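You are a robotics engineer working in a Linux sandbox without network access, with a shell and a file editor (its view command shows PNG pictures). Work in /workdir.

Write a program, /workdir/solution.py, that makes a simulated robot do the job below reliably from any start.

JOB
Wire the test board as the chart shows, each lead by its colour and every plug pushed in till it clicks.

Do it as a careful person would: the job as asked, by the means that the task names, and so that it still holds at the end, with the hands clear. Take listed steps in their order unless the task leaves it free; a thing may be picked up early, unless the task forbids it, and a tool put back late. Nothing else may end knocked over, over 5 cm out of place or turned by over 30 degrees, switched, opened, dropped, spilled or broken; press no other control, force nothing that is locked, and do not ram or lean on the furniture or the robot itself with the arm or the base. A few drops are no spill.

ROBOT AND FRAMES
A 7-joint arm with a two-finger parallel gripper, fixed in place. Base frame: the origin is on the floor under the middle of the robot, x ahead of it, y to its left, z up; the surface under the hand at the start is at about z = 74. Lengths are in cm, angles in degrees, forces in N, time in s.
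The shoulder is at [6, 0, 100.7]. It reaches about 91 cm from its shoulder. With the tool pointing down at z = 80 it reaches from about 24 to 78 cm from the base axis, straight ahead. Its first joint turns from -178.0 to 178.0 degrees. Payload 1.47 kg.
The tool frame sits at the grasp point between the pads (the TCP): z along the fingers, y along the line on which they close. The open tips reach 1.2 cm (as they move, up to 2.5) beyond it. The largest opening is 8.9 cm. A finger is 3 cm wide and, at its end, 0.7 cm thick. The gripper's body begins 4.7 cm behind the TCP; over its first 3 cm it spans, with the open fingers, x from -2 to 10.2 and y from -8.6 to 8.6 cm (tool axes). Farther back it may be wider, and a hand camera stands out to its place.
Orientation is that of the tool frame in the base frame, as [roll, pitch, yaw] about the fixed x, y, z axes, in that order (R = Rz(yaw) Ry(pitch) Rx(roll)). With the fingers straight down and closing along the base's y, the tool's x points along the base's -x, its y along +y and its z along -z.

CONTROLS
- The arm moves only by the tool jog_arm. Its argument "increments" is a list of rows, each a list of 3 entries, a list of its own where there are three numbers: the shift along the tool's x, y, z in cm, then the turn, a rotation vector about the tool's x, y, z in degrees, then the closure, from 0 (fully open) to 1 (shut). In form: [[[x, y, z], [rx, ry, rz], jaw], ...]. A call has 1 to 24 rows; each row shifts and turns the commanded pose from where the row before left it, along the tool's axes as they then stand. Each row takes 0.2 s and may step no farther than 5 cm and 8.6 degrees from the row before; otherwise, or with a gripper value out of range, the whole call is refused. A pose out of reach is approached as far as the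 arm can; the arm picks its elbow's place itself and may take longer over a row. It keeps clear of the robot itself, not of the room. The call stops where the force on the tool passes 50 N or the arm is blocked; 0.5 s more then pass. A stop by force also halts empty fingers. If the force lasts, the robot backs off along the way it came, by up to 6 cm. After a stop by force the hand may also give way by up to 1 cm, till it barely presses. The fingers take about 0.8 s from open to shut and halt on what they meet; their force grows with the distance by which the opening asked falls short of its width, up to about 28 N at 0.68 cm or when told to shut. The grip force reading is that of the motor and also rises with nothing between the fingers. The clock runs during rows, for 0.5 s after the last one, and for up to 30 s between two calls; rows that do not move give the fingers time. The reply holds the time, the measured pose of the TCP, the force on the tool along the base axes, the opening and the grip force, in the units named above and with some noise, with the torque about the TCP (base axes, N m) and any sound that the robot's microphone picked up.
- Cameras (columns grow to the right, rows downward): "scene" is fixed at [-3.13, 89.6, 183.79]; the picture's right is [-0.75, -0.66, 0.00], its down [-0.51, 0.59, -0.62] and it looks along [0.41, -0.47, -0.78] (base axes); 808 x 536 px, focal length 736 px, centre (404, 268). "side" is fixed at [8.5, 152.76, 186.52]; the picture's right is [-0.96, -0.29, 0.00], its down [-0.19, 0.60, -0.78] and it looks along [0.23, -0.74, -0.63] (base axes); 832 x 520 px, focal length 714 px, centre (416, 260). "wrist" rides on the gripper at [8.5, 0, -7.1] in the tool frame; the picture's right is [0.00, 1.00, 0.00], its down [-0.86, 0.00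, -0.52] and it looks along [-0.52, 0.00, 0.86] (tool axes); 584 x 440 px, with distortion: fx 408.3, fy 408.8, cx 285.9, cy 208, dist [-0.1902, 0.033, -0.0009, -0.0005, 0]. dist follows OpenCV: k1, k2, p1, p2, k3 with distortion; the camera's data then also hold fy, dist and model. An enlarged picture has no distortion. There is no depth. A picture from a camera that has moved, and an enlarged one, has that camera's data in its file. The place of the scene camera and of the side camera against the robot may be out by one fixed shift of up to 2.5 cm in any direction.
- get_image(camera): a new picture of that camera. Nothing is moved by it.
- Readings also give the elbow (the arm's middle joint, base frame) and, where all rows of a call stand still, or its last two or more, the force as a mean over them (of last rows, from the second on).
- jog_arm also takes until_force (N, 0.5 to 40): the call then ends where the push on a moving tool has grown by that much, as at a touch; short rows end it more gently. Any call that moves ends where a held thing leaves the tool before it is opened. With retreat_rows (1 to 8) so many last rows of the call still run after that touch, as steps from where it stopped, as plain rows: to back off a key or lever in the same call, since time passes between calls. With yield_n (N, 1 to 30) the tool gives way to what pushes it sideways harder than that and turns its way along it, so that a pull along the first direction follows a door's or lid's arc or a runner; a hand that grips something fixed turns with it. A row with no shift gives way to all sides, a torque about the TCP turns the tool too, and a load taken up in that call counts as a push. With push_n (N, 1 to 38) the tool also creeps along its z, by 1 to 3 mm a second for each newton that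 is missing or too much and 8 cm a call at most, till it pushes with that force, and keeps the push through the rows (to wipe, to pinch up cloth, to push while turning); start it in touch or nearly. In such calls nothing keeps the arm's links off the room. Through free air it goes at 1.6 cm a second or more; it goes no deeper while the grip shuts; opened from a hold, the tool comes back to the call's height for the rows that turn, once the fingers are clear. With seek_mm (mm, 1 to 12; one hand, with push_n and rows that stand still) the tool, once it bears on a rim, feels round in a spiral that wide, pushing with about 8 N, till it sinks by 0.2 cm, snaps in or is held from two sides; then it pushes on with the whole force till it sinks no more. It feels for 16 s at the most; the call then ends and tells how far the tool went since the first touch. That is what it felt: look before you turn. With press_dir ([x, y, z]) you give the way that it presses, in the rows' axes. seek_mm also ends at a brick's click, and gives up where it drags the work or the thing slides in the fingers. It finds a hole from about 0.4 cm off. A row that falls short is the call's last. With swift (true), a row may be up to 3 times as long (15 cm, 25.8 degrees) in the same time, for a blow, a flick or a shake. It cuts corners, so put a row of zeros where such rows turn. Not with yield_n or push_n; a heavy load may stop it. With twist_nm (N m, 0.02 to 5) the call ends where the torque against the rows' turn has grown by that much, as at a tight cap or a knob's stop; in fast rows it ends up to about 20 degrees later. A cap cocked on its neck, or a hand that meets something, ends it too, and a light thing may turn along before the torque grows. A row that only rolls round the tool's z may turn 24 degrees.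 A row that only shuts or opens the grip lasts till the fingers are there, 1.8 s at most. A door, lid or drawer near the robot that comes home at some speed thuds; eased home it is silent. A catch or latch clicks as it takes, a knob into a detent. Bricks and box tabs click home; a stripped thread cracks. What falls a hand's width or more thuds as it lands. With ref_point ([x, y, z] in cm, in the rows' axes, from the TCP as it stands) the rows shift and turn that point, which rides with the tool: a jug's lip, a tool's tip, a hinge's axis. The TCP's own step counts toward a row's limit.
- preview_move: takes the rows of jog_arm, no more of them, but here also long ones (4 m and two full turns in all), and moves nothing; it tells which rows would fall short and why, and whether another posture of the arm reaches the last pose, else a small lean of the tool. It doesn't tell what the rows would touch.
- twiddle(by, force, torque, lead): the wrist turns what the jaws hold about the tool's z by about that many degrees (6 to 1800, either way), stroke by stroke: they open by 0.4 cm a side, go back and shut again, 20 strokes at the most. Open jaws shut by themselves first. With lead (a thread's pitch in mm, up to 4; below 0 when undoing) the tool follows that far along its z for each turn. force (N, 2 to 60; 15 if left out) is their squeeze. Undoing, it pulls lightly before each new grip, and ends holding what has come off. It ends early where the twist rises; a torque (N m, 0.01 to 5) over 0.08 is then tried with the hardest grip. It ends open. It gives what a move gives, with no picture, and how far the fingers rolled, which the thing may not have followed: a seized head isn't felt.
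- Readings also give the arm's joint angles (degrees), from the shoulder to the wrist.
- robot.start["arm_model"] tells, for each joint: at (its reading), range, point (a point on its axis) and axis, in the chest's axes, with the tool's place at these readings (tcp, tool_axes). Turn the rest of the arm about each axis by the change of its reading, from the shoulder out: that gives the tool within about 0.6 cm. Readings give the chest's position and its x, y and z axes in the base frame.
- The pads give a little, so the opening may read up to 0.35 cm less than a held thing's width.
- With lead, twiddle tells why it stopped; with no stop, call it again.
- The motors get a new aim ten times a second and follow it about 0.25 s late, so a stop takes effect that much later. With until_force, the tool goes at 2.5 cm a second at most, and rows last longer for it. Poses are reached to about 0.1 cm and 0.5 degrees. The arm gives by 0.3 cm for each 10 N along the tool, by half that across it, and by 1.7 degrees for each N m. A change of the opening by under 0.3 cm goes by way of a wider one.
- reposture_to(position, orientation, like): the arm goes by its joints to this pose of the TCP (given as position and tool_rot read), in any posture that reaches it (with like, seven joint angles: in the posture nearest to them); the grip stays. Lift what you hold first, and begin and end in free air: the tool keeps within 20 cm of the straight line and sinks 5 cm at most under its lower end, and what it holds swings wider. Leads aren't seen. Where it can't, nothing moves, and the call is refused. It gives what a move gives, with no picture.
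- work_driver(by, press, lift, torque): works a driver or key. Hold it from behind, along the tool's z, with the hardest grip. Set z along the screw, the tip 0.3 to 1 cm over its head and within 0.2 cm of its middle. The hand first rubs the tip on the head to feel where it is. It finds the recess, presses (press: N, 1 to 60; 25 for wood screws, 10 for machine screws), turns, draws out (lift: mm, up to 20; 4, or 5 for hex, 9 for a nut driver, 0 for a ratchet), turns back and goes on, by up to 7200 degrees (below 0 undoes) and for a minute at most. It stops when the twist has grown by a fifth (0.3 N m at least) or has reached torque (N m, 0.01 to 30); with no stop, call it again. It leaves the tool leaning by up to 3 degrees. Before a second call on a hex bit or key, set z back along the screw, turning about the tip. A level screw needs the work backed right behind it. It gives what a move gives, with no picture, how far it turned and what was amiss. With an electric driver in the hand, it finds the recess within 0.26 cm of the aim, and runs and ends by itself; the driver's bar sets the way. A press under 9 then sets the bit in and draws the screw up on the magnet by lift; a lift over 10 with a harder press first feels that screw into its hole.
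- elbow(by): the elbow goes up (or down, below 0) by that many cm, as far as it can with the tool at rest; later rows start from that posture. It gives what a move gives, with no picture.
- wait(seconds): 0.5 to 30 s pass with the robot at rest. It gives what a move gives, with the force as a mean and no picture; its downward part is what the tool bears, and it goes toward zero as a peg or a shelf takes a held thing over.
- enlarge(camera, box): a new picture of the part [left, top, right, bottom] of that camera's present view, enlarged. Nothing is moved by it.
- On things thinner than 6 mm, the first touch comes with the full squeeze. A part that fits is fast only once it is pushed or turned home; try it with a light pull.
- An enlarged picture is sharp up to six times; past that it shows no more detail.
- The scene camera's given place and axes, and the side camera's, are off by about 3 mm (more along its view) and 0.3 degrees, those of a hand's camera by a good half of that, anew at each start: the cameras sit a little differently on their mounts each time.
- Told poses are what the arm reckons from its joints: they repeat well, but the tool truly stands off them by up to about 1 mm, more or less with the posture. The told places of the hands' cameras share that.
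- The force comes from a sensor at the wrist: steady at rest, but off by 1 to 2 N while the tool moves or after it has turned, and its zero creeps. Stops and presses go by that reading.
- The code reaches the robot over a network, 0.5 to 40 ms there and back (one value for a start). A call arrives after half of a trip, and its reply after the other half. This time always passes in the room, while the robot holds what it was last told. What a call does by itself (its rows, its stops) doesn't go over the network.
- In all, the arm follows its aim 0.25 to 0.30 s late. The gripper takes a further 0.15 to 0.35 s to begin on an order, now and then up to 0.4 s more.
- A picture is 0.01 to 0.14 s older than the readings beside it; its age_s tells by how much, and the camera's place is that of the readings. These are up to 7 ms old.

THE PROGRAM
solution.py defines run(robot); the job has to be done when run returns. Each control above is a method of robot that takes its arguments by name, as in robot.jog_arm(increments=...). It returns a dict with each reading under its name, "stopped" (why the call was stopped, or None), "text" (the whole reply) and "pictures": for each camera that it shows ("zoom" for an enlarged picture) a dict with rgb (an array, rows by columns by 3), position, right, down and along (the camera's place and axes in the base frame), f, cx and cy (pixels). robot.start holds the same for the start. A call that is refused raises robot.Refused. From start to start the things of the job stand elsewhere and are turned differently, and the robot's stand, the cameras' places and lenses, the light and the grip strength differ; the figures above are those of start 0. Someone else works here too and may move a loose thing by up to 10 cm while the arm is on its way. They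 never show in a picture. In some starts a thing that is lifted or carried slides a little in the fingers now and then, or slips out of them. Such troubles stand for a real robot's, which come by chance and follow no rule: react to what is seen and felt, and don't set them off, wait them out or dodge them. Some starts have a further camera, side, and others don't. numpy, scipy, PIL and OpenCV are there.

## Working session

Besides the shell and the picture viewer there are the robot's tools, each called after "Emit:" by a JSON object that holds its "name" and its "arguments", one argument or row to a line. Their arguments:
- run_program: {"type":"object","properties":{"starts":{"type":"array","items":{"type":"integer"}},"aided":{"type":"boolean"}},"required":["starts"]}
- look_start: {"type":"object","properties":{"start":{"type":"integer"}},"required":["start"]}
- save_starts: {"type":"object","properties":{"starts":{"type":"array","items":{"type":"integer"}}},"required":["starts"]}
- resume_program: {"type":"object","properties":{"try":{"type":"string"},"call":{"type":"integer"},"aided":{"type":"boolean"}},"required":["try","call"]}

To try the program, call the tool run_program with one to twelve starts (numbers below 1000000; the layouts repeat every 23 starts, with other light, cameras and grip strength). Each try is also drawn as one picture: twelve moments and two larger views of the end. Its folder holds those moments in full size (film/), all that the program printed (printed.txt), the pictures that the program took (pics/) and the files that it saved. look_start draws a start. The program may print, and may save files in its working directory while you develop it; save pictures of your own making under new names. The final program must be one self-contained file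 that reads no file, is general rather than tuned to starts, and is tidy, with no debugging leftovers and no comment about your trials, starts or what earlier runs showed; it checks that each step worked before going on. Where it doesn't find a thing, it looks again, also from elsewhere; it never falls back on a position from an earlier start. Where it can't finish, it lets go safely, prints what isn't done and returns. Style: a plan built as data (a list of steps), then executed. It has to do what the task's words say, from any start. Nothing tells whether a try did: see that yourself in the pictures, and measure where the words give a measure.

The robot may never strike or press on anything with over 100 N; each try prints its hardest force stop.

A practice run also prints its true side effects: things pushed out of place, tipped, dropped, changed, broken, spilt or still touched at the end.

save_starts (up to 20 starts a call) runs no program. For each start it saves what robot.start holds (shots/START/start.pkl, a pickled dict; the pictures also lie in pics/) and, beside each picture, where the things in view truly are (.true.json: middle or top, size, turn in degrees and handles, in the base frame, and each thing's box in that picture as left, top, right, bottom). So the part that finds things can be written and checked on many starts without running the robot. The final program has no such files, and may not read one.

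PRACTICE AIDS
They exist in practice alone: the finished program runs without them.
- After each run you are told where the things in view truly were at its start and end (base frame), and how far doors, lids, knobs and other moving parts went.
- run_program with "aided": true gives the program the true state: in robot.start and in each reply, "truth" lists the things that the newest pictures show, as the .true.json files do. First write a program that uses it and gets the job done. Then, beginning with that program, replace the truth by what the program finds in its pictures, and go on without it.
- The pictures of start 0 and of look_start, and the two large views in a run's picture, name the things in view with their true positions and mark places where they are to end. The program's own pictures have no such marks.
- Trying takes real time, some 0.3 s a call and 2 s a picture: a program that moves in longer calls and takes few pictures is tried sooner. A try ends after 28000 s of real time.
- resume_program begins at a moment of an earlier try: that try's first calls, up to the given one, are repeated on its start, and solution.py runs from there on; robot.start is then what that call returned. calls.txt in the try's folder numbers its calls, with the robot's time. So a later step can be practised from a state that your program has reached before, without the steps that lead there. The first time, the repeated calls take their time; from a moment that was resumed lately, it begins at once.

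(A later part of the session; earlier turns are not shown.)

```bash
cd /workdir; cat src/e_grasp.py; cat src/z_debug.py; cat build.sh lg.sh seg.sh
```

```text
# ---------------------------------------------------------------- choosing grasps

@functools.lru_cache(maxsize=None)
def hand_points(opening):
    """Points along the edges of the hand's parts, in the tool frame."""
    points = []
    for corners in hand_parts(opening):
        for i, j in {tuple(sorted(edge)) for face in ConvexHull(corners).simplices
                     for edge in itertools.combinations(face, 2)}:
            gap = 0.7 if corners[:, 2].max() > -7 else 2.0
            points.append(np.linspace(corners[i], corners[j], int(np.linalg.norm(corners[i] - corners[j]) / gap) + 2))
    points = np.concatenate(points)
    return points[np.unique(np.round(points / 0.3), axis=0, return_index=True)[1]]


def board_distance(points):
    """How far each point is from the board and the chart; exact where they are near."""
    distance = -points[..., 0] + BASE_PLATE[0][0]
    near = distance < 1.5
    close = points[near]
    distance[near] = np.min([box_distance(close, box) for box in BOARD_BOXES]
                            + [box_distance(CHART.local(close), CHART_SHEET)], axis=0)
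    return distance


def clearance(tool, opening):
    return board_distance(tool.apply(hand_points(round(opening, 1)))).min()


def obstacles(scene, colour, around, spare, reach=8.0):
    """Points near a place, with their weights and whether a sliding finger would push them aside.

    The lead's own parts within `spare` of the place are left out."""
    groups = [(scene.clutter, 2.0, np.inf, None)] + [(plug.points(), 2.0, -np.inf, plug.colour) for plug in scene.loose]
    stiff_cable = grid(np.arange(-4.8, -2.5, 0.3), [0], [0]).reshape(-1, 3)
    groups += [(np.r_[plug.points(), plug.pose.apply(stiff_cable)], 3.0, np.inf, plug.colour) for plug in scene.seated]
    for name, cable in scene.cables.items():
        leg = (cable[:, 0] > -9.0) & (cable[:, 2] > 2.2)
        groups += [(cable[leg], 2.0, np.inf, name), (cable[~leg], 1.0, 0.65, name)]
    points, weights, yields = [], [], []
    for group, weight, yields_above, name in groups:
        distance = np.linalg.norm((group - around)[:, :2], axis=1)
        points.append(group[(distance < reach) & (distance > (spare if name == colour else -1))])
        weights.append(np.full(len(points[-1]), weight))
        yields.append(points[-1][:, 2] > yields_above)
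    return np.concatenate(points), np.concatenate(weights), np.concatenate(yields)


def crowding(places, axes, openings, points, weights, shutting=True):
    """For each hand pose, how badly the fingers would land on these points or shut on them."""
    x, y, z = np.moveaxis((np.float32(points)[None] - np.float32(places)[:, None]) @ np.float32(axes), -1, 0)
    x, y = np.abs(x), np.abs(y) - np.float32(openings)[:, None] / 2
    plate = np.minimum(FINGER_HALF_WIDTH - x, FINGER_TIP - z)
    caught = np.minimum(plate, -y)
    touched = np.max([np.minimum(plate, np.minimum(y, FINGER_THICKNESS - y)),
                      np.minimum(np.minimum(0.9 - x, 1.55 - z), np.minimum(y, 1.3 - y)),
                      np.minimum(np.minimum(0.7 - x, -0.2 - 0.8 * y - z), np.minimum(y, 5.1 - y))], axis=0)
    return (3.0 * shutting * (weights * ramp(caught, -0.3, 0.1)).max(axis=1, initial=0)
            + 2.0 * (weights * ramp(touched, -0.4, 0.1)).max(axis=1, initial=0))


def ways_in(scene, plug, places, axes, openings, costs):
    """For each grasp, the best way in and how crowded it is: straight down, or down nearby and along the plug."""
    centre, cable = plug.pose.p, scene.cables[plug.colour]
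    points, weights, yields = obstacles(scene, plug.colour, centre, 4.0)
    crowded, slides = crowding(places, axes, openings, points, weights), np.zeros_like(places)
    if (costs + crowded).min() > 1.2:
        pushed = crowding(places, axes, openings, points, weights * np.where(yields, 0.25, 1.0))
        chosen = np.argsort(costs + pushed)[:200]
        points, weights, yields = obstacles(scene, plug.colour, centre, 8.0, 10.0)
        own = cable[np.abs(np.linalg.norm(cable - centre, axis=1) - 5.3) < 2.7]
        for length in (2.5, -2.5, 4.0, -4.0, 5.5, -5.5):
            slide = length * unit(plug.pose.R[:, 0] * [1, 1, 0])
            entry = places[chosen] - slide, axes[chosen], openings[chosen]
            midway = places[chosen] - slide / 2, axes[chosen], openings[chosen]
            total = (0.7 + 0.1 * abs(length) + pushed[chosen] + crowding(*entry, points, weights)
                     + crowding(*midway, points, weights * (weights > 1) * ~yields)
                     + crowding(*entry, own, 0.7, shutting=False))
            better = total < crowded[chosen]
            crowded[chosen[better]], slides[chosen[better]] = total[better], slide
    return slides, crowded


def repeats(places, axes, failures):
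    """For each hand pose, a cost for being much like those that have failed."""
    return sum(2.5 * (np.linalg.norm(places - pose.p, axis=1) < 0.8) * (np.sum(axes * pose.R, axis=(1, 2)) > 2.95)
               for pose in failures)


def place_hands(target, options):
    """Hand poses astride a target, for rows of (heading, lean, roll, opening, tip height, ahead, aside).

    The tip height is that of the fingers' lowest corner over the table; ahead is how far their
    front corners lie beyond the target's middle."""
    heading, lean, roll, opening, height, ahead, aside = options.T
    axes = Rotation.from_euler("ZXY", np.c_[heading, roll, -lean], degrees=True).as_matrix() * [1, -1, -1]
    forward = np.c_[np.cos(np.radians(heading)), np.sin(np.radians(heading)), 0 * heading]
    sag = np.abs(axes[:, 2, 0]) * FINGER_HALF_WIDTH + np.abs(axes[:, 2, 1]) * (opening / 2 + FINGER_THICKNESS)
    rules = np.stack([np.tile(Z, (len(options), 1)), forward, axes[:, :, 1]], axis=1)
    wanted = np.c_[height + sag - target[2], ahead - FINGER_HALF_WIDTH * np.sum(axes[:, :, 0] * forward, axis=1), aside]
    tips = target + np.linalg.solve(rules, wanted[..., None])[..., 0]
    return tips - FINGER_TIP * axes[:, :, 2], axes


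def bite(places, axes, sides):
    """For each hand pose, the share of the two given sets of points that the worse pad covers."""
    x, _, z = np.moveaxis((sides.reshape(-1, 3)[None] - places[:, None]) @ axes, -1, 0)
    covered = ramp(np.abs(x), 1.6, 1.3) * ramp(z, FINGER_TIP, FINGER_TIP - 0.25)
    return covered.reshape(len(places), 2, -1).mean(axis=2).min(axis=1)


@dataclass
class Move:
    """A way to handle a plug: with no opening the shut fingers rake it out from the board."""
    cost: float
    plug: Plug
    tool: Pose
    opening: float = 0.0
    slide: np.ndarray = field(default_factory=lambda: np.zeros(3))  # the fingers' last stretch, along the table
    socket: str = None  # None if the hold only serves to shift the plug
    landing: np.ndarray = None  # where the other end is to be laid first, if it has to be


def best_feasible(arm, costs, move_at):
    """The cheapest of these moves that is in reach and keeps off the board, or None."""
    best, solved = None, 0
    for index in np.argsort(costs):
        if costs[index] >= (best.cost if best else 30) or solved > 40:
            break
        move = move_at(index)
        room = clearance(move.tool, move.opening)
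        move.cost += 3 * max(0.0, 0.55 - room)
        if room > 0.12 and (best is None or move.cost < best.cost):
            entry = move.tool.shifted(-move.slide)
            way = [withdrawn(move.tool)] + ([entry, withdrawn(entry)] if move.slide.any() else [])
            if all(clearance(pose, move.opening) > 0.12 for pose in way):
                solved += 1
                if all(map(arm.reaches, [move.tool] + way)):
                    best = move
    return best


def withdrawn(tool, distance=3.5):
    return tool.shifted(-distance * tool.R[:, 2])


def home_pose(arm, socket, held):
    """A tool pose in reach that has the held plug home in a socket, rolled about its pin if need be; or None."""
    for roll in (0, 14, -14, 28, -28):
        tool = seat(socket) @ Pose(R=turn(X, roll)) @ held.inverse()
        if clearance(tool, RELEASE_OPENING) < 0.05:
            return None
        if arm.reaches(tool, least_bend=38) and arm.reaches(tool.shifted(3 * Z - 4 * X)):
            return tool
    return None


def squared(held):
    """A held plug's pose as the flat pads leave it: midway between them and parallel to them."""
    x = unit(held.R[:, 0] * [1, 0, 1])
    return Pose(held.p * [1, 0, 1], np.c_[x, -Y, np.cross(x, -Y)])


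def against_board(plug):
    """Whether a loose plug lies so near the sockets that seated plugs would shut it in."""
    return plug.pose.p[0] > -6.2 and abs(plug.pose.p[1]) < 28.5


def lies_under(scene, plug):
    """Whether another lead lies across this plug."""
    points, _, _ = obstacles(scene, plug.colour, plug.pose.p, 9.0)
    x, y, z = plug.pose.local(points).T
    return np.sum((np.abs(x) < 2.3) & (np.abs(y) < 0.6) & (z > 0.4) & (z < 3.0)) >= 3


def plug_grasp(arm, scene, plug, socket, shift_cost, failures):
    """The best grasp of a plug: one that can seat it in this socket, or for a further cost one that can shift it."""
    pose = plug.pose
    tilt = np.degrees(np.arcsin(pose.R[2, 1]))
    heights = [0.05, 0.5, 0.75] if pose.p[2] < 1.5 else [max(0.05, pose.p[2] - drop) for drop in (1.3, 0.7, 0.2)]
    turned = {0: (28, 20, 12, 3), 180: (3, 15)}
    options = np.array([(pose.heading + flip, lean + pose.pitch * (-1 if flip else 1), roll, opening, height, ahead, aside)
                        for flip, leans in turned.items() for lean in leans
                        for roll in (0, -7, 7, -13, 13, -19, 19)
                        for opening, aside in ((2.8, 0), (2.1, 0), (2.1, -0.15), (2.1, 0.15))
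                        for height in heights for ahead in (1.1, 0.5, -0.3, 2.2, 3.1)
                        if lean < 15 or abs(roll) < 15])
    places, axes = place_hands(pose.p, options)
    sides = np.array([grid(np.linspace(-1.3, 1.3, 7), [y], np.linspace(-0.5, 0.55, 6)) for y in (-0.7, 0.7)])
    hold = bite(places, axes, pose.apply(sides.reshape(2, -1, 3)))
    options, places, axes, hold = (values[hold > 0.05] for values in (options, places, axes, hold))
    heading, lean, roll, opening, height, ahead, aside = options.T
    flipped = heading != pose.heading
    skew = np.abs(roll - np.where(flipped, -tilt, tilt))
    seats = ~flipped & (ahead < 1.2) & (hold > 0.2) & (skew < 10) & (lean - pose.pitch > 8)
    stances = np.c_[lean, height, ahead]
    for stance in np.unique(stances[seats], axis=0):
        alike = np.flatnonzero(seats & (stances == stance).all(axis=1))
        straightest = alike[np.argmin(skew[alike])]
        held = squared(Pose(places[straightest], axes[straightest]).inverse() @ pose)
        seats[alike] = home_pose(arm, socket, held) is not None
    costs = (shift_cost * ~seats + 6 * np.maximum(0.33 - hold, 0) + 0.04 * skew + 0.015 * np.abs(lean - 22)
             + 0.5 * (2.8 - opening) + 1.5 * np.abs(aside) + 0.2 * np.abs(ahead - 1.1) + repeats(places, axes, failures))
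    slides, crowded = ways_in(scene, plug, places, axes, opening, costs)
    costs += crowded + 1.0 * lies_under(scene, plug)
    return best_feasible(arm, costs, lambda i: Move(costs[i], plug, Pose(places[i], axes[i]), opening[i], slides[i],
                                                    socket if seats[i] else None))


def rake_stroke(arm, scene, plug, failures):
    """The best place for the shut fingers between the board and a plug's lead, or None."""
    centre, cable = plug.pose.p, scene.cables[plug.colour]
    own = np.r_[plug.points(), cable[np.linalg.norm(cable - centre, axis=1) < 10]]
    others = np.concatenate([other.points() for other in scene.plugs if other is not plug] + [scene.clutter])
    spots = grid(np.arange(-7.0, -1.0, 0.2), centre[1] + np.arange(-8, 8.1, 0.8), [0.0]).reshape(-1, 3)

    def swept(points, half_width):
        offsets = points[None] - spots[:, None]
        return (np.abs(offsets[..., 1]) < half_width) & (offsets[..., 0] < 0) & (points[:, 0] > RAKE_END - 1.5)

    caught = swept(own, 1.0) & (own[:, 2] < 2.0)
    lever = np.where(caught, np.linalg.norm(own - centre, axis=1), np.inf).min(axis=1)
    gap = spots[:, 0] - np.where(caught, own[:, 0], -np.inf).max(axis=1)
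    spot_costs = 2.5 + 0.2 * lever + 0.5 * np.abs(gap - 1.0) + 1.0 * swept(others, 2.0).any(axis=1)
    places, axes, costs = [], [], []
    for side, roll in itertools.product((1, -1), (15, 25, 35, 43)):
        hand = hand_axes(90 * side, 0, -roll * side)
        corner = hand @ [0, -side * FINGER_THICKNESS, FINGER_TIP]
        places.append(spots[spot_costs < 8] + RAKE_HEIGHT * Z - corner)
        axes.append(np.tile(hand, (len(places[-1]), 1, 1)))
        costs.append(spot_costs[spot_costs < 8] + 0.015 * roll)
    places, axes, costs = map(np.concatenate, (places, axes, costs))
    shut = np.zeros(len(costs))
    costs += crowding(places, axes, shut, *obstacles(scene, None, centre, 0.0, 11.0)[:2]) + repeats(places, axes, failures)
    return best_feasible(arm, costs, lambda i: Move(costs[i], plug, Pose(places[i], axes[i])))


def bother(scene, colour, lying):
    """How much the other leads would be in the way of a plug that is laid down so."""
    points, weights, _ = obstacles(scene, colour, lying.p, 9.0)
    x, y, z = lying.local(points).T
    gap = np.maximum(np.abs(x + 0.3) - 2.4, np.abs(y) - 0.7)
    return (weights * (ramp(gap, 0.7, 0.1) + ramp(gap, 2.2, 1.2) * np.where(z > -0.1, 1.0, 0.3))).max(initial=0)


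def resting_place(arm, scene, colour, held, side, anchor, rng):
    """A tool pose that lays the held plug on a free spot with its cable well stretched, or None.

    side is +1 if the plug is the lead's left end; anchor is where the other end is fast, if it is."""
    here = (arm.pose @ held).p
    found = []
    for spot in grid(np.arange(-18, -7.4, 0.75), np.arange(-34, 36.1, 1.0), [BODY[2]]).reshape(-1, 3):
        way = np.linalg.norm((spot - here)[:2])
        if anchor is None:
            facing, fits = side, -4 < side * (spot[1] - here[1]) < 9
        else:
            facing = np.sign(spot[1] - anchor[1])
            fits = abs(spot[1] - anchor[1]) > STRETCH - 4 and np.linalg.norm(spot - anchor) < CABLE_LENGTH - 3
        for heading in (90, 65, 40) if fits else ():
            lying = Pose(spot, turn(Z, facing * heading))
            found.append((bother(scene, colour, lying) + 0.06 * way + 0.01 * abs(heading - 75) + 0.4 * rng.random()
                          + 0.5 * max(0.0, spot[0] + 8.5), lying))
    for _, lying in sorted(found, key=lambda item: item[0])[:80]:
        tool, regrasp = lying @ held.inverse(), Pose(lying.p + 3 * Z, hand_axes(lying.heading, 12))
        if clearance(tool, RELEASE_OPENING) > 0.5 and arm.reaches(tool) and arm.reaches(regrasp):
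            return tool
    return None


def landing_place(arm, scene, colour, sockets, rng):
    """Where to hold one end of a dangling lead so that the other comes down on a free spot.

    Returns the socket for the held end and that place, or None."""
    found = []
    for (socket, side), stretch, x in itertools.product(zip(sockets, (-1, 1)), (28, 31, 34), (-7.5, -10, -12.5)):
        top = np.array([x, SOCKETS[socket] + side * stretch, DANGLE_HEIGHT])
        tail = Pose(np.array([x - 6.0, top[1], BODY[2]]), turn(Z, 90 * side))
        if abs(top[1]) < 36:
            found.append((bother(scene, colour, tail) + 0.1 * abs(x + 8.5) + 0.5 * rng.random(), socket, top))
    for _, socket, top in sorted(found, key=lambda item: item[0]):
        if arm.reaches(Pose(top + 3 * Z, hand_axes(0, 20))):
            return socket, top
    return None


import pickle, time
np.set_printoptions(precision=2, suppress=True, linewidth=200)
_LOG = {"n": 0, "t": 0.0, "f": None, "last": None}
COL = {'red': (0, 0, 255), 'yellow': (0, 220, 255), 'green': (0, 200, 0), 'blue': (255, 80, 0), 'white': (255, 255, 255)}
def log(*a):
    with open("log.txt", "a") as f:
        print("%d t%.0f" % (_LOG["n"], _LOG["t"]), *a, *(["cpu %.1f" % time.process_time()] if a[0] in ("drift", "seen", "MOVE") else []), file=f)
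def _bgr(rgb): return np.ascontiguousarray(np.clip(rgb, 0, 255).astype(np.uint8)[:, :, ::-1])
class Logged:
    def __init__(s, robot): s.r = robot; s.start = robot.start; s.Refused = robot.Refused; s.arm = None; s.calls = {}
    def __getattr__(s, name):
        def f(**k):
            if _LOG["t"] > 1300 and not _LOG.get("over"): _LOG["over"] = 1; raise SystemExit("dev time cap")
            _LOG["n"] += 1
            try: r = getattr(s.r, name)(**k)
            except s.r.Refused as e:
                log("  REFUSED", name, e); raise
            _LOG["t"] = r.get("time", _LOG["t"]); _LOG["last"] = r
            if r.get("truth"): _LOG["truth"] = r["truth"]
            s.calls[_LOG["n"]] = {a: b for a, b in r.items() if a not in ("pictures", "text")}
            if name not in ("get_image", "enlarge"):
                P = _LOG["arm"].frame.inverse() @ tool_pose(r) if "arm" in _LOG else tool_pose(r)
                log("  .", name[:4], len(k.get("increments", [])), {a: b for a, b in k.items() if a in ("until_force", "push_n")} or "", P.p,
                    "F", r["contact_force"], "o", r["opening"], "q", np.round(r["joint angles"]).astype(int), r.get("heard", ""), (r["stopped"] or "")[:110])
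            return r
        return f
_init = Arm.__init__
def _arm_init(self, robot): _init(self, robot); _LOG["arm"] = self
Arm.__init__ = _arm_init
def draw_scene(S, V, k=10):
    P = grid(np.arange(6, -30, -1 / k), np.arange(46, -46, -1 / k), [0.3])[:, :, 0]
    im = np.zeros(P.shape[:2] + (3,), np.float32); best = np.full(P.shape[:2], 1e9)
    for v in V:
        d = np.linalg.norm(P - v.camera.p, axis=-1); d[v.sample(v.hand.astype(np.uint8), P, 1.) > 0] = 1e9; m = d < best; best[m] = d[m]; im[m] = v.colours(P[m], 0)
    im = _bgr(im * 0.6); px = lambda p: (int((46 - p[1]) * k), int((6 - p[0]) * k))
    for c, pts in S.cables.items():
        for p in pts: cv2.circle(im, px(p), 1, COL[c] if p[2] < 0.6 else (255, 0, 255) if p[2] < 1.2 else (255, 255, 0) if p[2] < 2.5 else (0, 128, 255), -1)
    for g in S.plugs:
        q = g.pose.apply([[1.5, .7, 0], [2.4, 0, 0], [1.5, -.7, 0], [-1.5, -.7, 0], [-1.5, .7, 0]]); cv2.polylines(im, [np.array([px(p) for p in q])], True, COL[g.colour], 1)
        cv2.putText(im, g.socket or '%.1f' % g.pose.p[2], px(g.pose.p + [2, 1, 0]), 0, .4, (255, 255, 255))
    return im
def debug_scene(w, views):
    im = draw_scene(w.scene, views); cv2.putText(im, str(_LOG["n"]), (5, 20), 0, .7, (255, 255, 255))
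    _LOG["im"] = (im, "scene_%03d.jpg" % _LOG["n"]); cv2.imwrite(_LOG["im"][1], im)
    a = w.arm
    pickle.dump(dict(frame=(a.frame.p, a.frame.R), off=a.camera_offset, calls=w.robot.calls, wiring=w.wiring,
                     start={k: v for k, v in w.robot.start.items() if k != "pictures"}), open("state.pkl", "wb"))
    sc = {k: max(plug_scores(views, c, seat(k).p[None], seat(k).R[None])[0] for c in COLOURS) for k in SOCKETS}
    log("seat scores min in %.2f max out %.2f" % (min([v for k, v in sc.items() if k in w.clicked] + [9]), max([v for k, v in sc.items() if k not in w.clicked] + [-9])))
    log("SCENE", "; ".join("%s %.1f %.1f %.1f %d" % (g.colour[0], *g.pose.p, g.pose.heading) for g in w.scene.loose))
def debug_grasp(g):
    R = g.tool.R
    log("MOVE", g.plug.colour, g.plug.pose.p, g.socket, g.landing, "cost %.2f" % g.cost, "o", g.opening, "slide %.1f" % (g.slide @ g.plug.pose.R[:, 0]), "tool", g.tool.p, "lean %.0f roll %.0f" % (np.degrees(np.arcsin(R[2, 0])), np.degrees(np.arcsin(-R[2, 1]))),
        "held", g.plug and g.tool.local(g.plug.pose.p))
    im, name = _LOG["im"]
    for part in hand_parts(g.opening)[0:6:3]:
        q = g.tool.apply(part[part[:, 2] > 2])[[0, 1, 3, 2]]
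        cv2.polylines(im, [np.array([(int((46 - p[1]) * 10), int((6 - p[0]) * 10)) for p in q])], True, (0, 0, 0), 2)
    cv2.imwrite(name, im)
def debug_fit(name, view, colour, pose, before, support, extra):
    d = before.inverse() @ pose
    log("FIT", name, colour, "shift", d.p, "turn", Rotation.from_matrix(d.R).as_rotvec(degrees=True), "support", support, extra)
    im = _bgr(view.rgb)
    for P, c in ((before, (255, 0, 255)), (pose, (0, 0, 0))):
        cv2.polylines(im, [cv2.convexHull(np.round(view.project(P.apply(BODY_SURFACE)) * 8).astype(np.int32))], True, c, 1, cv2.LINE_AA, 3)
    cv2.circle(im, tuple(int(a) for a in view.project(pose.apply([2.4, 0, 0]))), 3, (0, 0, 255), -1)
    cv2.putText(im, "%d %s" % (_LOG["n"], name), (5, 25), 0, .8, (255, 255, 255), 2)
    cv2.imwrite("fit_%03d_%s.jpg" % (_LOG["n"], name), im)
def true_plugs(w):
    T = _LOG.get("truth") or []
    if isinstance(T, dict): T = T.get("things", [])
    return [(t["name"][:-5], w.arm.frame.local(t["centre"]), t) for t in T if t["name"].endswith("plug")]
def debug_hand(w, held):
    a = w.arm; expected = a.pose @ held
    view = w.close_view(expected.p, 3.4)
    T = sorted(true_plugs(w), key=lambda t: np.linalg.norm(t[1] - expected.p))
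    if T: log("TRUE in hand", T[0][0], expected.local(T[0][1]), T[0][2].get("tilt"), T[0][2].get("size"), "o", a.opening)
    im = _bgr(view.rgb)
    cv2.polylines(im, [cv2.convexHull(np.round(view.project(expected.apply(BODY_SURFACE)) * 8).astype(np.int32))], True, (255, 0, 255), 1, cv2.LINE_AA, 3)
    cv2.putText(im, "%d hand" % _LOG["n"], (5, 25), 0, .8, (255, 255, 255), 2)
    cv2.imwrite("fit_%03d_hand.jpg" % _LOG["n"], im)
    pickle.dump(dict(tool=(a.pose.p, a.pose.R), held=(held.p, held.R), frame=(a.frame.p, a.frame.R), off=a.camera_offset, true=T[:1], o=a.opening), open("hand_%03d.pkl" % _LOG["n"], "wb"))
#!/bin/bash
# build.sh dev [extra]  |  build.sh final
cd /workdir/src
P="a_head.py b_view.py b2_arm.py c_board.py d_leads.py e_grasp.py f_job.py"
if [ "$1" = final ]; then cat $P | grep -v '#DBG' > ../solution.py
else cat $P z_debug.py ${2:+$2.py} | sed 's/#DBG //' > ../solution.py; fi
python3 -m py_compile ../solution.py
#!/bin/bash
grep -v '  \. ' $1/log.txt | grep -E "${2:-MOVE|TROUBLE|pushed|TRUE}" | sed 's/stopped in row.*//; s/ held .*//; s/ tool \[[^]]*\]//; s/np.float64//g; s/  */ /g; s/\[ /[/g' | cut -c1-${3:-150}
#!/bin/bash
awk -v a=$2 -v b=$3 '$1>=a && $1<=b' runs/$1/log.txt | grep -vE 'option|SCENE|seat scores|drift| repo ' | sed "s/np.float64//g; s/ q \[[^]]*\]//; s/  */ /g; s/\[ /[/g; s/{'until_force': /u/; s/{'push_n': /p/; s/}//; s/jog_ //; s/stopped in row/sr/; s/: the force on the tool changed.*/ F/" | cut -c1-${4:-150}
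```

```bash
cd /workdir; cat src/d_leads.py
```

```text
# ---------------------------------------------------------------- finding the leads

def hand_parts(opening):
    """The corners of the hand's convex parts, in the tool frame: first those that the camera sees."""
    gap, parts = opening / 2, []
    for side in (-1, 1):
        plate = ((-FINGER_HALF_WIDTH, gap, -1.6), (FINGER_HALF_WIDTH, gap + FINGER_THICKNESS, FINGER_TIP))
        rib = ((-0.9, gap, -2.4), (0.9, gap + 1.3, 1.55))
        link = [(x, gap + y, z) for x in (-0.7, 0.7) for y, z in ((0, -2.2), (1.5, -1.3), (5.1, -4.3), (5.1, -5.4), (0, -5.4))]
        parts += [corners * [1, side, 1] for corners in (box_corners(plate), box_corners(rib), np.array(link))]
    body = [(x * reach, y, z) for x in (-1, 1) for y in (-5.1, 5.1) for reach, z in ((2.8, -4.7), (3.8, -15))]
    camera = [(x, y, z) for y in (-1.4, 1.4) for x, z in ((9.5, -6.6), (10.8, -8.7), (8.8, -9.9), (2, -11), (2, -8.5))]
    return parts + [np.array(body), np.array(camera), box_corners(((-5.5, -3, -12), (0, 3, -8.2))),
                    box_corners(((-5.5, -5.5, -32), (5.5, 5.5, -15)))]


class LeadView(View):
    """A wrist picture with a map for each lead colour; what the hand or the board hides is unknown."""

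    def __init__(self, picture, frame, offset, tool, opening):
        super().__init__(picture, frame, offset)
        self.pixels_per_cm = self.K[0, 0] / max(self.camera.p[2], 8.0)
        self.hand = self.cover([tool.apply(part) for part in hand_parts(opening)[:6]])
        board = self.cover([box_corners(box) for box in BOARD_BOXES])
        self.hidden = cv2.dilate(np.uint8(board), np.ones((5, 5))) | cv2.dilate(np.uint8(self.hand), np.ones((9, 9)))
        rgb = smooth(self.rgb, 0.6)
        table = self.cover([grid((x, x + 4), (y, y + 6), [0]).reshape(-1, 3)
                            for x in range(-21, -1, 4) for y in range(-42, 42, 6)]) & (self.hidden == 0)
        tint = np.median(rgb[table if table.sum() > 2000 else ~self.hand], axis=0)
        self.even = rgb * (TABLE_TINT / np.maximum(tint, 1)).astype(np.float32)
        self.maps, saturation, value = hue_maps(self.even)
        pale = smooth(self.contrast("white"), 0.7)
        ground = self.widely(np.where(self.hidden, 9, pale),
                             lambda small: ndimage.maximum_filter(ndimage.minimum_filter(small, 15) * (small < 0.6), 17))
        warm = cv2.dilate(np.maximum(self.maps["red"], self.maps["yellow"]), np.ones((5, 5)))
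        self.maps["white"] = (ramp(pale - np.maximum(ground, 0.04), 0.07, 0.17) * ramp(saturation, 0.24, 0.14)
                              * ramp(value, 0.45, 0.6) * (1 - warm))
        self.maps["any"] = np.max(list(self.maps.values()), axis=0)
        self.maps["dark"] = ramp(value, 0.42, 0.28)
        bulk = np.max([self.widely(np.maximum(self.maps[colour], self.maps["white"]) * (self.hidden == 0),
                                   lambda small: ndimage.maximum_filter(smooth(small, 4.8), 13)) for colour in HUES], axis=0)
        self.bulky = (bulk > 0.72) & (self.maps["any"] > 0.5) & (self.hidden == 0)

    def widely(self, image, action):
        """The image with a wide filter run over a copy that has four pixels to the centimetre."""
        shrink = 4 / self.pixels_per_cm
        small = cv2.resize(image.astype(np.float32), None, fx=shrink, fy=shrink, interpolation=cv2.INTER_AREA)
        return cv2.resize(action(small), image.shape[::-1])

    def read(self, name, points):
        """A map's values at these points, or NaN where they are out of sight."""
        return np.where(self.sample(self.hidden, points, 1.0) > 0, np.nan, self.sample(self.maps[name], points))

    def contrast(self, colour):
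        """An image that is bright for this colour and mixes evenly across its edges."""
        return self.even @ np.array(CONTRASTS[colour], np.float32)


def mean_seen(values, unseen, axis=None):
    """The mean of the values that are not NaN, drawn toward `unseen` where there are few."""
    return (np.nansum(values, axis) + 0.5 * unseen) / (np.sum(~np.isnan(values), axis) + 0.5)


def plug_scores(views, colour, centres, axes):
    """How much the pictures look like a plug of this colour at each of these poses."""
    def at(name, xs, ys):
        points = centres[:, None] + np.einsum("nij,kj->nki", axes, grid(xs, ys, [0]).reshape(-1, 3))
        return np.concatenate([view.read(name, points) for view in views], axis=1)

    body = (np.linspace(-1.25, 1.25, 5), (-0.45, 0, 0.45))
    inside = mean_seen(0.6 * at(colour, *body) + 0.4 * at("any", *body), 0, 1)
    outside = mean_seen(np.c_[at(colour, (-1, 0, 1), (-1.35, 1.35)), at(colour, (-2.1, 2.1), (-0.7, 0.7))], 0.5, 1)
    boot = mean_seen(at("dark", (-1.85, -2.15), [0]), 0.3, 1) - 0.5 * mean_seen(at("dark", (1.85, 2.15), [0]), 0.3, 1)
    cable = mean_seen(at(colour, (-2.9, -3.3), [0]), 0.3, 1) - mean_seen(at(colour, (2.9, 3.3), [0]), 0.3, 1)
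    return inside - outside + 0.3 * boot + 0.15 * cable


def body_surface():
    """Points on the rounded corners of a plug's body."""
    shares = np.linspace(0, 1, 4)
    octant = unit(grid(shares, shares, shares).reshape(-1, 3)[1:])
    return (box_corners(((-1,) * 3, (1,) * 3))[:, None] * (BODY - BODY_ROUNDING + BODY_ROUNDING * octant)).reshape(-1, 3)


BODY_SURFACE = body_surface()


def outline_edges(view, colour, pose, span, count=56):
    """Points on a plug's outline, their normals in the picture, and the edge pixels found near them."""
    pixels = view.project(pose.apply(BODY_SURFACE))
    ring = cv2.convexHull(pixels.astype(np.float32), returnPoints=False).ravel()
    ring = np.r_[ring, ring[0]]
    length = np.r_[0, np.cumsum(np.linalg.norm(np.diff(pixels[ring], axis=0), axis=1))]
    marks = (np.arange(count) + 0.5) * length[-1] / count
    points = np.stack([np.interp(marks, length, values) for values in BODY_SURFACE[ring].T], axis=1)
    normals = unit(np.diff(pixels[ring], axis=0)[np.searchsorted(length, marks) - 1] @ [[0, -1], [1, 0]])
    scale = view.K[0, 0] / np.linalg.norm(pose.p - view.camera.p)
    steps = np.arange(-span * scale - 2, span * scale + 2.1, 0.5)
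    lines = view.project(pose.apply(points))[:, None] + steps[:, None] * normals[:, None]

    def profile(image, outside):
        return ndimage.map_coordinates(image, [lines[..., 1], lines[..., 0]], order=1, cval=outside, output=np.float32)

    own = profile(view.maps[colour], 0.0)
    fall = -ndimage.gaussian_filter1d(profile(view.contrast(colour), 0.0), 2.0, axis=1, order=1, mode="nearest")
    gate = ndimage.maximum_filter1d(own, 13, axis=1) * (1.2 - ndimage.minimum_filter1d(own, 13, axis=1))
    best = np.argmax(fall * gate * np.exp(-0.5 * (steps / steps[-1]) ** 2), axis=1)
    rows = np.arange(count)
    good = ((fall * gate)[rows, best] > 0.012) & (best > 0) & (best < len(steps) - 1)
    good &= profile(view.hidden, 1.0).max(axis=1) == 0
    return points[good], normals[good] / scale, lines[rows, best][good]


def fit_plug(views, colour, start, spread, spans=(0.5, 0.3, 0.15)):
    """Fit a plug's outline; spread is how far it may shift along its own axes and turn about them.

    Returns the pose and the number of outline points that agree with it."""
    def pose(v):
        return start @ Pose(v[:3], turn(v[3:], 1.0))

    def errors(v):
        here = pose(v)
        return np.concatenate([np.sum((view.project(here.apply(points)) - pixels) * normals, axis=1)
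                               for view, (points, normals, pixels) in zip(views, edges)])

    values, spread = np.zeros(6), np.array(spread, float)
    for span in spans:
        edges = [outline_edges(view, colour, pose(values), span) for view in views]
        for _ in range(2):
            weights = 0.35 / np.hypot(errors(values), 0.2 * span)
            values = least_squares(lambda v: np.r_[errors(v) * weights, v / spread], values, x_scale=spread, max_nfev=4).x
    return pose(values), int(np.sum(np.abs(errors(values)) < 0.08))


def fit_lying(views, colour, start):
    """Fit a loose plug: flat on the table, unless the pictures clearly show it raised or tilted."""
    raised, support = fit_plug(views, colour, start, (1, 1, 0.5, 8, 6, 15))
    flat, flat_support = fit_plug(views, colour, Pose(np.r_[raised.p[:2], BODY[2]], turn(Z, raised.heading)),
                                  (1, 1, 0.02, 0.5, 0.5, 15), (0.3, 0.15))
    if raised.p[2] < BODY[2] + 0.1 or support < 1.15 * flat_support + 3:
        return flat, flat_support
    return raised, support


@dataclass
class Plug:
    colour: str
    pose: Pose
    socket: str = None

    def points(self):
        """Points all over it, pin and boot included."""
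        body = grid(np.linspace(-1.35, 1.35, 7), (-0.5, 0, 0.5), (-0.5, 0.5)).reshape(-1, 3)
        return self.pose.apply(np.r_[body, grid((-2.3, -1.8, 1.8, 2.2), [0], [0]).reshape(-1, 3)])


def find_seated(views, clicked, pops):
    """The plugs that stick in sockets. Those that clicked need less proof, save as many as were heard to pop out."""
    scores = {(socket, colour): plug_scores(views, colour, seat(socket).p[None], seat(socket).R[None])[0]
              for socket in SOCKETS for colour in COLOURS}
    for known in sorted(clicked.items(), key=scores.get)[pops:]:
        scores[known] += 0.55
    best = [max(((socket, colour) for colour in COLOURS), key=scores.get) for socket in SOCKETS]
    return [Plug(colour, seat(socket), socket) for socket, colour in best if scores[socket, colour] > 0.85]


def find_loose(views, colour, seated, clutter):
    """The loose plugs of one colour."""
    plugs = [plug for plug in seated if plug.colour == colour]
    if len(plugs) > 1:
        return []
    headings = np.array([turn(Z, heading) for heading in range(0, 360, 12)])
    heights = np.array([0.7, 1.1, 1.6, 2.2, 3.0, 4.0, 5.0])
    shifts = grid((-0.5, 0, 0.5), (-0.5, 0, 0.5), [0]).reshape(-1, 3)
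    seeds = []
    for view in views:
        solid = smooth(view.maps[colour] * (view.hidden == 0), 0.4 * view.pixels_per_cm)
        peaks = (solid > 0.48) & (solid == ndimage.maximum_filter(solid, int(1.5 * view.pixels_per_cm)))
        for row, column in np.argwhere(peaks):
            ray = view.rays([column, row])[0]
            line = view.camera.p + ray * ((heights - view.camera.p[2]) / ray[2])[:, None]
            if box_distance(line[0], LEAD_ZONE) < 0:
                backing = mean_seen(np.array([v.read(colour, line) for v in views]), 0, 0) - 0.04 * heights
                seeds.append((solid[row, column] + backing.max(), line[np.argsort(-backing)[:3]]))
    tried, found = [], []
    for _, line in sorted(seeds, key=lambda seed: -seed[0])[:30]:
        if any(np.linalg.norm(line[0] - point) < 0.8 for point in tried):
            continue
        tried.append(line[0])
        centres = np.repeat((line[:, None] + shifts).reshape(-1, 3), len(headings), axis=0)
        axes = np.tile(headings, (len(centres) // len(headings), 1, 1))
        scores = plug_scores(views, colour, centres, axes) - 0.03 * centres[:, 2]
        best = np.argmax(scores)
        if scores[best] > 0.7 and all(np.linalg.norm(centres[best] - pose.p) > 1.0 for _, pose in found):
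            pose, support = fit_lying(views, colour, Pose(centres[best], axes[best]))
            score = plug_scores(views, colour, pose.p[None], pose.R[None])[0]
            if score > (0.8 if clutter.query(pose.p)[0] > 2.5 else 1.1) and support >= 15:
                found.append((score, pose))
    for _, pose in sorted(found, key=lambda item: -item[0]):
        if len(plugs) < 2 and all(np.linalg.norm(pose.p - plug.pose.p) > (2.5 if plug.socket else 1.3) for plug in plugs + seated):
            plugs.append(Plug(colour, pose))
    return [plug for plug in plugs if plug.socket is None]


def trace_cable(views, colour, plugs):
    """Points along the middle of a cable: each ridge pixel is put at the height where the views agree."""
    heights = np.arange(CABLE_RADIUS, 6.5, 0.15)
    bodies = [plug.pose.apply(BODY_SURFACE * 1.15) for plug in plugs if plug.colour == colour]
    ridges = [smooth(view.maps[colour], 0.13 * view.pixels_per_cm) for view in views]
    cloud = []
    for view, ridge in zip(views, ridges):
        depth = smooth(ndimage.distance_transform_edt(ridge > 0.35), 0.7)
        crest = (depth > 0.9) & (depth >= ndimage.maximum_filter(depth, 3) - 0.25) & (view.hidden == 0) & ~view.cover(bodies)
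        pixels = np.argwhere(crest)[::2, ::-1]
        if len(pixels):
            rays = view.rays(pixels)
            lines = view.camera.p + rays[:, None] * ((heights - view.camera.p[2]) / rays[:, 2:])[..., None]
            votes = np.array([np.fmax(other.sample(other_ridge, lines), 0.6 * other.read("any", lines))
                              + 0 * other.read(colour, lines)
                              for other, other_ridge in zip(views, ridges) if other is not view])
            agreement = mean_seen(votes, 0.5, 0) - 0.03 * heights
            best = np.argmax(agreement, axis=1)
            cloud.append(lines[np.arange(len(lines)), best][agreement.max(axis=1) > 0.4])
    cloud = np.concatenate(cloud + [np.zeros((0, 3))])
    cloud = cloud[box_distance(cloud, LEAD_ZONE) < 0]
    if len(cloud) < 10:
        return cloud
    _, neighbours = cKDTree(cloud[:, :2]).query(cloud[:, :2], 10)
    cloud = cloud[np.abs(cloud[:, 2] - np.median(cloud[neighbours, 2], axis=1)) < 0.35]
    cloud = cloud[cKDTree(cloud).query_ball_point(cloud, 0.6, return_length=True) >= 4]
    return cloud[np.unique(np.round(cloud / 0.25), axis=0, return_index=True)[1]]


def find_clutter(views):
    """Points on coloured things that are too bulky to belong to a lead."""
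    points = [np.full((1, 3), 1e3)]
    for view in views:
        if view.bulky[::5, ::5].any():
            rays = view.rays(5 * np.argwhere(view.bulky[::5, ::5])[:, ::-1])
            points.append(view.camera.p + rays * (1.5 - view.camera.p[2]) / rays[:, 2:])
    return np.concatenate(points)


class Scene:
    """The plugs and cables that a set of pictures shows."""

    def __init__(self, views, clicked, pops):
        self.clutter = find_clutter(views)
        clutter = cKDTree(self.clutter)
        self.seated = find_seated(views, clicked, pops)
        self.loose = [plug for colour in COLOURS for plug in find_loose(views, colour, self.seated, clutter)]
        self.plugs = self.seated + self.loose
        traces = {colour: trace_cable(views, colour, self.plugs) for colour in COLOURS}
        self.cables = {colour: points[clutter.query(points)[0] > 1.5] for colour, points in traces.items()}

    def crossed(self, colour):
        """Whether this lead crosses one that is plugged in."""
        own = np.concatenate([self.cables[colour]] + [plug.points() for plug in self.loose if plug.colour == colour])
        others = [self.cables[other] for other in {plug.colour for plug in self.seated} - {colour}]
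        return bool(others) and np.sum(cKDTree(own[:, :2]).query(np.concatenate(others)[:, :2])[0] < 0.7) >= 3
```

```bash
cd /workdir; ls runs | tail -20; for r in $(ls -d runs/017*); do echo $r; done; R=$(ls -d runs/017*25* | head -1); ./lg.sh $R 'MOVE|TROUBLE|pushed|SNAG|seen' 140 | grep -v seen | head -80
```

```text
011_start9
012_start0
013_start1
013_start15
013_start2
013_start9
014_start2
015_start15
016_start15
016_start4
016_start5
016_start6
017_start10
017_start11
017_start24
017_start25
017_start28
017_start3
017_start7
017_start8
runs/017_start10
runs/017_start11
runs/017_start24
runs/017_start25
runs/017_start28
runs/017_start3
runs/017_start7
runs/017_start8
22 t32 MOVE red [-6.07 9.09 0.69] None None cost 3.31 o 0.0 slide 0.0 lean 0 roll -15
42 t78 MOVE blue [-2.86 -24.24 0.7 ] None None cost 5.67 o 0.0 slide 0.0 lean 0 roll -43
62 t122 MOVE red [-8.98 9.29 0.69] SCALE None cost 2.85 o 2.1 slide 0.0 lean 20 roll 0
79 t168 pushed [0.12 0.12 0.15] ['snap'] roll -0
93 t184 MOVE red [-6.07 -10.76 0.7 ] None None cost 3.54 o 0.0 slide 0.0 lean 0 roll 15
113 t231 MOVE red [-9.27 -10.74 0.7 ] C None cost 6.91 o 2.1 slide 0.0 lean 20 roll 0
120 t252 TROUBLE the fingers met something beside the plug
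134 t276 MOVE red [-1.5 23.6 3.95] SCALE [-12.5 -4.4 46. ] cost 0.15 o 2.8 slide 0.0 lean 20 roll 0
160 t363 pushed [0.05 -0.01 0.03] ['snap'] roll -0
174 t379 MOVE red [-22.53 -2.04 0.69] C None cost 0.03 o 2.8 slide 0.0 lean 20 roll 0
190 t422 pushed [0.2 0.07 0.16] ['snap'] roll -0
219 t464 MOVE blue [-9.29 -23.14 0.7 ] READER [-12.5 -13.4 46. ] cost 1.31 o 2.8 slide 0.0 lean 12 roll 0
244 t550 pushed [0.17 0.03 0.57] [] roll -0
250 t574 pushed [-0.24 -0.18 0.17] [] roll -0
273 t611 MOVE yellow [-17.84 7.75 0.68] A None cost 0.78 o 2.1 slide 0.0 lean 12 roll -7
289 t657 pushed [0.03 -0. 0.04] ['snap'] roll -0
303 t673 MOVE yellow [-11.66 -21.24 0.69] VALVES None cost 0.04 o 2.8 slide 0.0 lean 20 roll 0
318 t711 pushed [0.11 0.02 0.22] ['snap'] roll -0
332 t729 MOVE white [-9.04 28.81 0.7 ] D [-10. -32.5 46. ] cost 0.03 o 2.8 slide 0.0 lean 20 roll 0
360 t822 pushed [0.11 0.05 0.25] ['snap'] roll -0
374 t841 MOVE white [-18.61 -25.53 0.7 ] LAMP None cost 2.13 o 2.8 slide 4.0 lean 20 roll 0
382 t864 TROUBLE the fingers met something beside the plug
397 t888 MOVE white [-18.62 -25.54 0.7 ] LAMP None cost 3.11 o 2.1 slide 0.0 lean 20 roll -0
413 t928 pushed [0.11 0.01 0.18] ['snap'] roll -0
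427 t946 MOVE green [-7.34 16.87 0.7 ] E [-10. -34. 46.] cost 0.03 o 2.8 slide 0.0 lean 20 roll 0
454 t1033 pushed [0.06 0.04 0.16] ['snap'] roll -0
468 t1052 MOVE green [-17.71 -25.22 0.69] DOOR None cost 0.03 o 2.8 slide 0.0 lean 20 roll 0
484 t1088 pushed [0.05 -0.05 0.22] ['snap'] roll -0
498 t1106 MOVE blue [-14.27 23.53 0.71] READER [-7.5 -13.4 46. ] cost 0.03 o 2.8 slide 0.0 lean 20 roll 0
524 t1200 pushed [-0.35 0.17 0.26] [] roll -0
530 t1223 pushed [-0.48 -0.2 0.1 ] [] roll -0
548 t1255 MOVE blue [-16.64 -5.51 0.68] READER [-7.5 -13.4 46. ] cost 0.03 o 2.8 slide 0.0 lean 20 roll 0
```

```bash
cd /workdir; cat replay.py sub.py dev.py t16.py t15.py mont.py
```

```text
from dev import *
from PIL import Image
class Rb: pass
def load_pic(run,n,name='wrist'):
    d=json.load(open(f'{run}/pics/{n:03d}_{name}.json')); d['rgb']=np.array(Image.open(f'{run}/pics/{n:03d}_{name}.png').convert('RGB')); return d
def load(run):
    st=pickle.load(open(f'{run}/state.pkl','rb')); r=Rb(); r.start=dict(st['start']); r.start['pictures']={'wrist':load_pic(run,0)}
    w=Wirer(r); w.arm.frame=Pose(*st['frame']); w.arm.camera_offset=st['off']; w.wiring=st['wiring']; w.calls=st['calls']; w.run=run
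    return w
def survey_pics(w,n):
    ks=sorted(int(os.path.basename(f).split('_')[0]) for f in glob.glob(w.run+'/pics/*_wrist.png'))[1:]
    cs=[int(l.split()[0]) for l in open(w.run+'/calls.txt') if 'get_image' in l]
    m=dict(zip(cs,ks)); cs=[c for c in cs if n-10<c<=n][-5:]
    return [(load_pic(w.run,m[c]),next(w.calls[j] for j in range(c,0,-1) if 'position' in w.calls.get(j,{}))) for c in cs]
def survey_views(w,n):
    a=w.arm
    return [LeadView(p,a.frame,a.camera_offset,a.frame.inverse()@tool_pose(r),r['opening']) for p,r in survey_pics(w,n)]
def sub(path, *pairs):
    s=open(path).read()
    for a,b in pairs:
        assert s.count(a)==1,(path,a,s.count(a))
        s=s.replace(a,b)
    open(path,'w').write(s)
def cut(path, start, end, new):
    s=open(path).read(); a=s.index(start); b=s.index(end,a) if end else len(s)
    open(path,'w').write(s[:a]+new+s[b:])
import pickle,time,glob,os,sys,json
SRC=['a_head','b_view','b2_arm','c_board','d_leads','e_grasp','f_job']
_s=''.join(open(f'/workdir/src/{n}.py').read() for n in SRC if os.path.exists(f'/workdir/src/{n}.py'))
if os.environ.get('DBG'): _s=_s.replace('#DBG ','')
open('/tmp/_dev.py','w').write(_s)
exec(compile(_s,'/tmp/_dev.py','exec'))
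np.set_printoptions(precision=2,suppress=True,linewidth=170)
from mont import mont
def bgr(rgb): return np.ascontiguousarray(np.clip(rgb,0,255).astype(np.uint8)[:,:,::-1])
from replay import *
run=sys.argv[1]; w=load(run)
for n in map(int,sys.argv[2:]):
    V=survey_views(w,n); S=Scene(V,{},0); w.clicked={p.socket:p.colour for p in S.seated}; w.scene=S; print(n,w.clicked)
    for c in w.wiring:
      for h,g,so in w.errands(c):
        t=time.time(); M=list(w.moves_for(g,so))
        print('  ',g.colour,g.pose.p,round(g.pose.heading),'h%.1f'%h,so,[('%.2f'%G.cost,G.socket,float(G.opening),'l%.0f r%.0f'%(np.degrees(np.arcsin(G.tool.R[2,0])),np.degrees(np.arcsin(-G.tool.R[2,1]))),(G.landing,round(G.slide@g.pose.R[:,0],1)) if G.opening else G.tool.apply([0,0,2.45])) for G in M],'%.1fs'%(time.time()-t))
from replay import *
def hand_cases(run):
    zs=sorted(int(os.path.basename(f).split('_')[0]) for f in glob.glob(run+'/pics/*_zoom.png'))
    cs=[int(l.split()[0]) for l in open(run+'/calls.txt') if 'enlarge' in l]
    ns=sorted(int(f.split('_')[-2]) for f in glob.glob(run+'/fit_*.jpg'))
    m=dict(zip(ns,zs))
    for f in sorted(glob.glob(run+'/hand_*.pkl')):
        n=int(f[-7:-4]); d=pickle.load(open(f,'rb'))
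        if d['true'] and n in m:
            F=Pose(*d['frame']); T=Pose(*d['tool']); H=Pose(*d['held'])
            if T.p[0]>-7 and T.p[2]>4.5: yield n,load_pic(run,m[n],'zoom'),F,T,H,d
if __name__=='__main__':
  rng=np.random.default_rng(0); ims=[]
  for run in sys.argv[1:]:
    rows=[]
    for n,pic,F,T,H,d in hand_cases(run):
        c,p,t=d['true'][0]; v=LeadView(pic,F,d['off'],T,d['o']); v.hidden[:]=0; E=T@H
        P,s=fit_plug([v],c,E,(0.4,0.05,0.4,1,10,1),(0.7,0.4,0.15))
        print(run[-7:],n,c[:3],'prior',E.local(p),'fit',P.local(p),'pitch prior %.0f fit %.0f true %s'%(E.pitch,P.pitch,t.get('tilt')),s,'pin',E.local(P.apply([2.4,0,0]))-[2.4,0,0])
import sys,cv2,numpy as np
def mont(files,out,cols,scale=1.0):
    ims=[cv2.imread(f) if isinstance(f,str) else f for f in files]
    ims=[cv2.resize(i,None,fx=scale,fy=scale,interpolation=cv2.INTER_AREA if scale<1 else cv2.INTER_CUBIC) for i in ims]
    h=max(i.shape[0] for i in ims);w=max(i.shape[1] for i in ims)
    rows=(len(ims)+cols-1)//cols
    M=np.zeros((rows*h,cols*w,3),np.uint8)
    for k,i in enumerate(ims):
        M[k//cols*h:k//cols*h+i.shape[0],k%cols*w:k%cols*w+i.shape[1]]=i
    cv2.imwrite(out,M)
if __name__=='__main__':
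    mont(sys.argv[4:],sys.argv[1],int(sys.argv[2]),float(sys.argv[3]))
```

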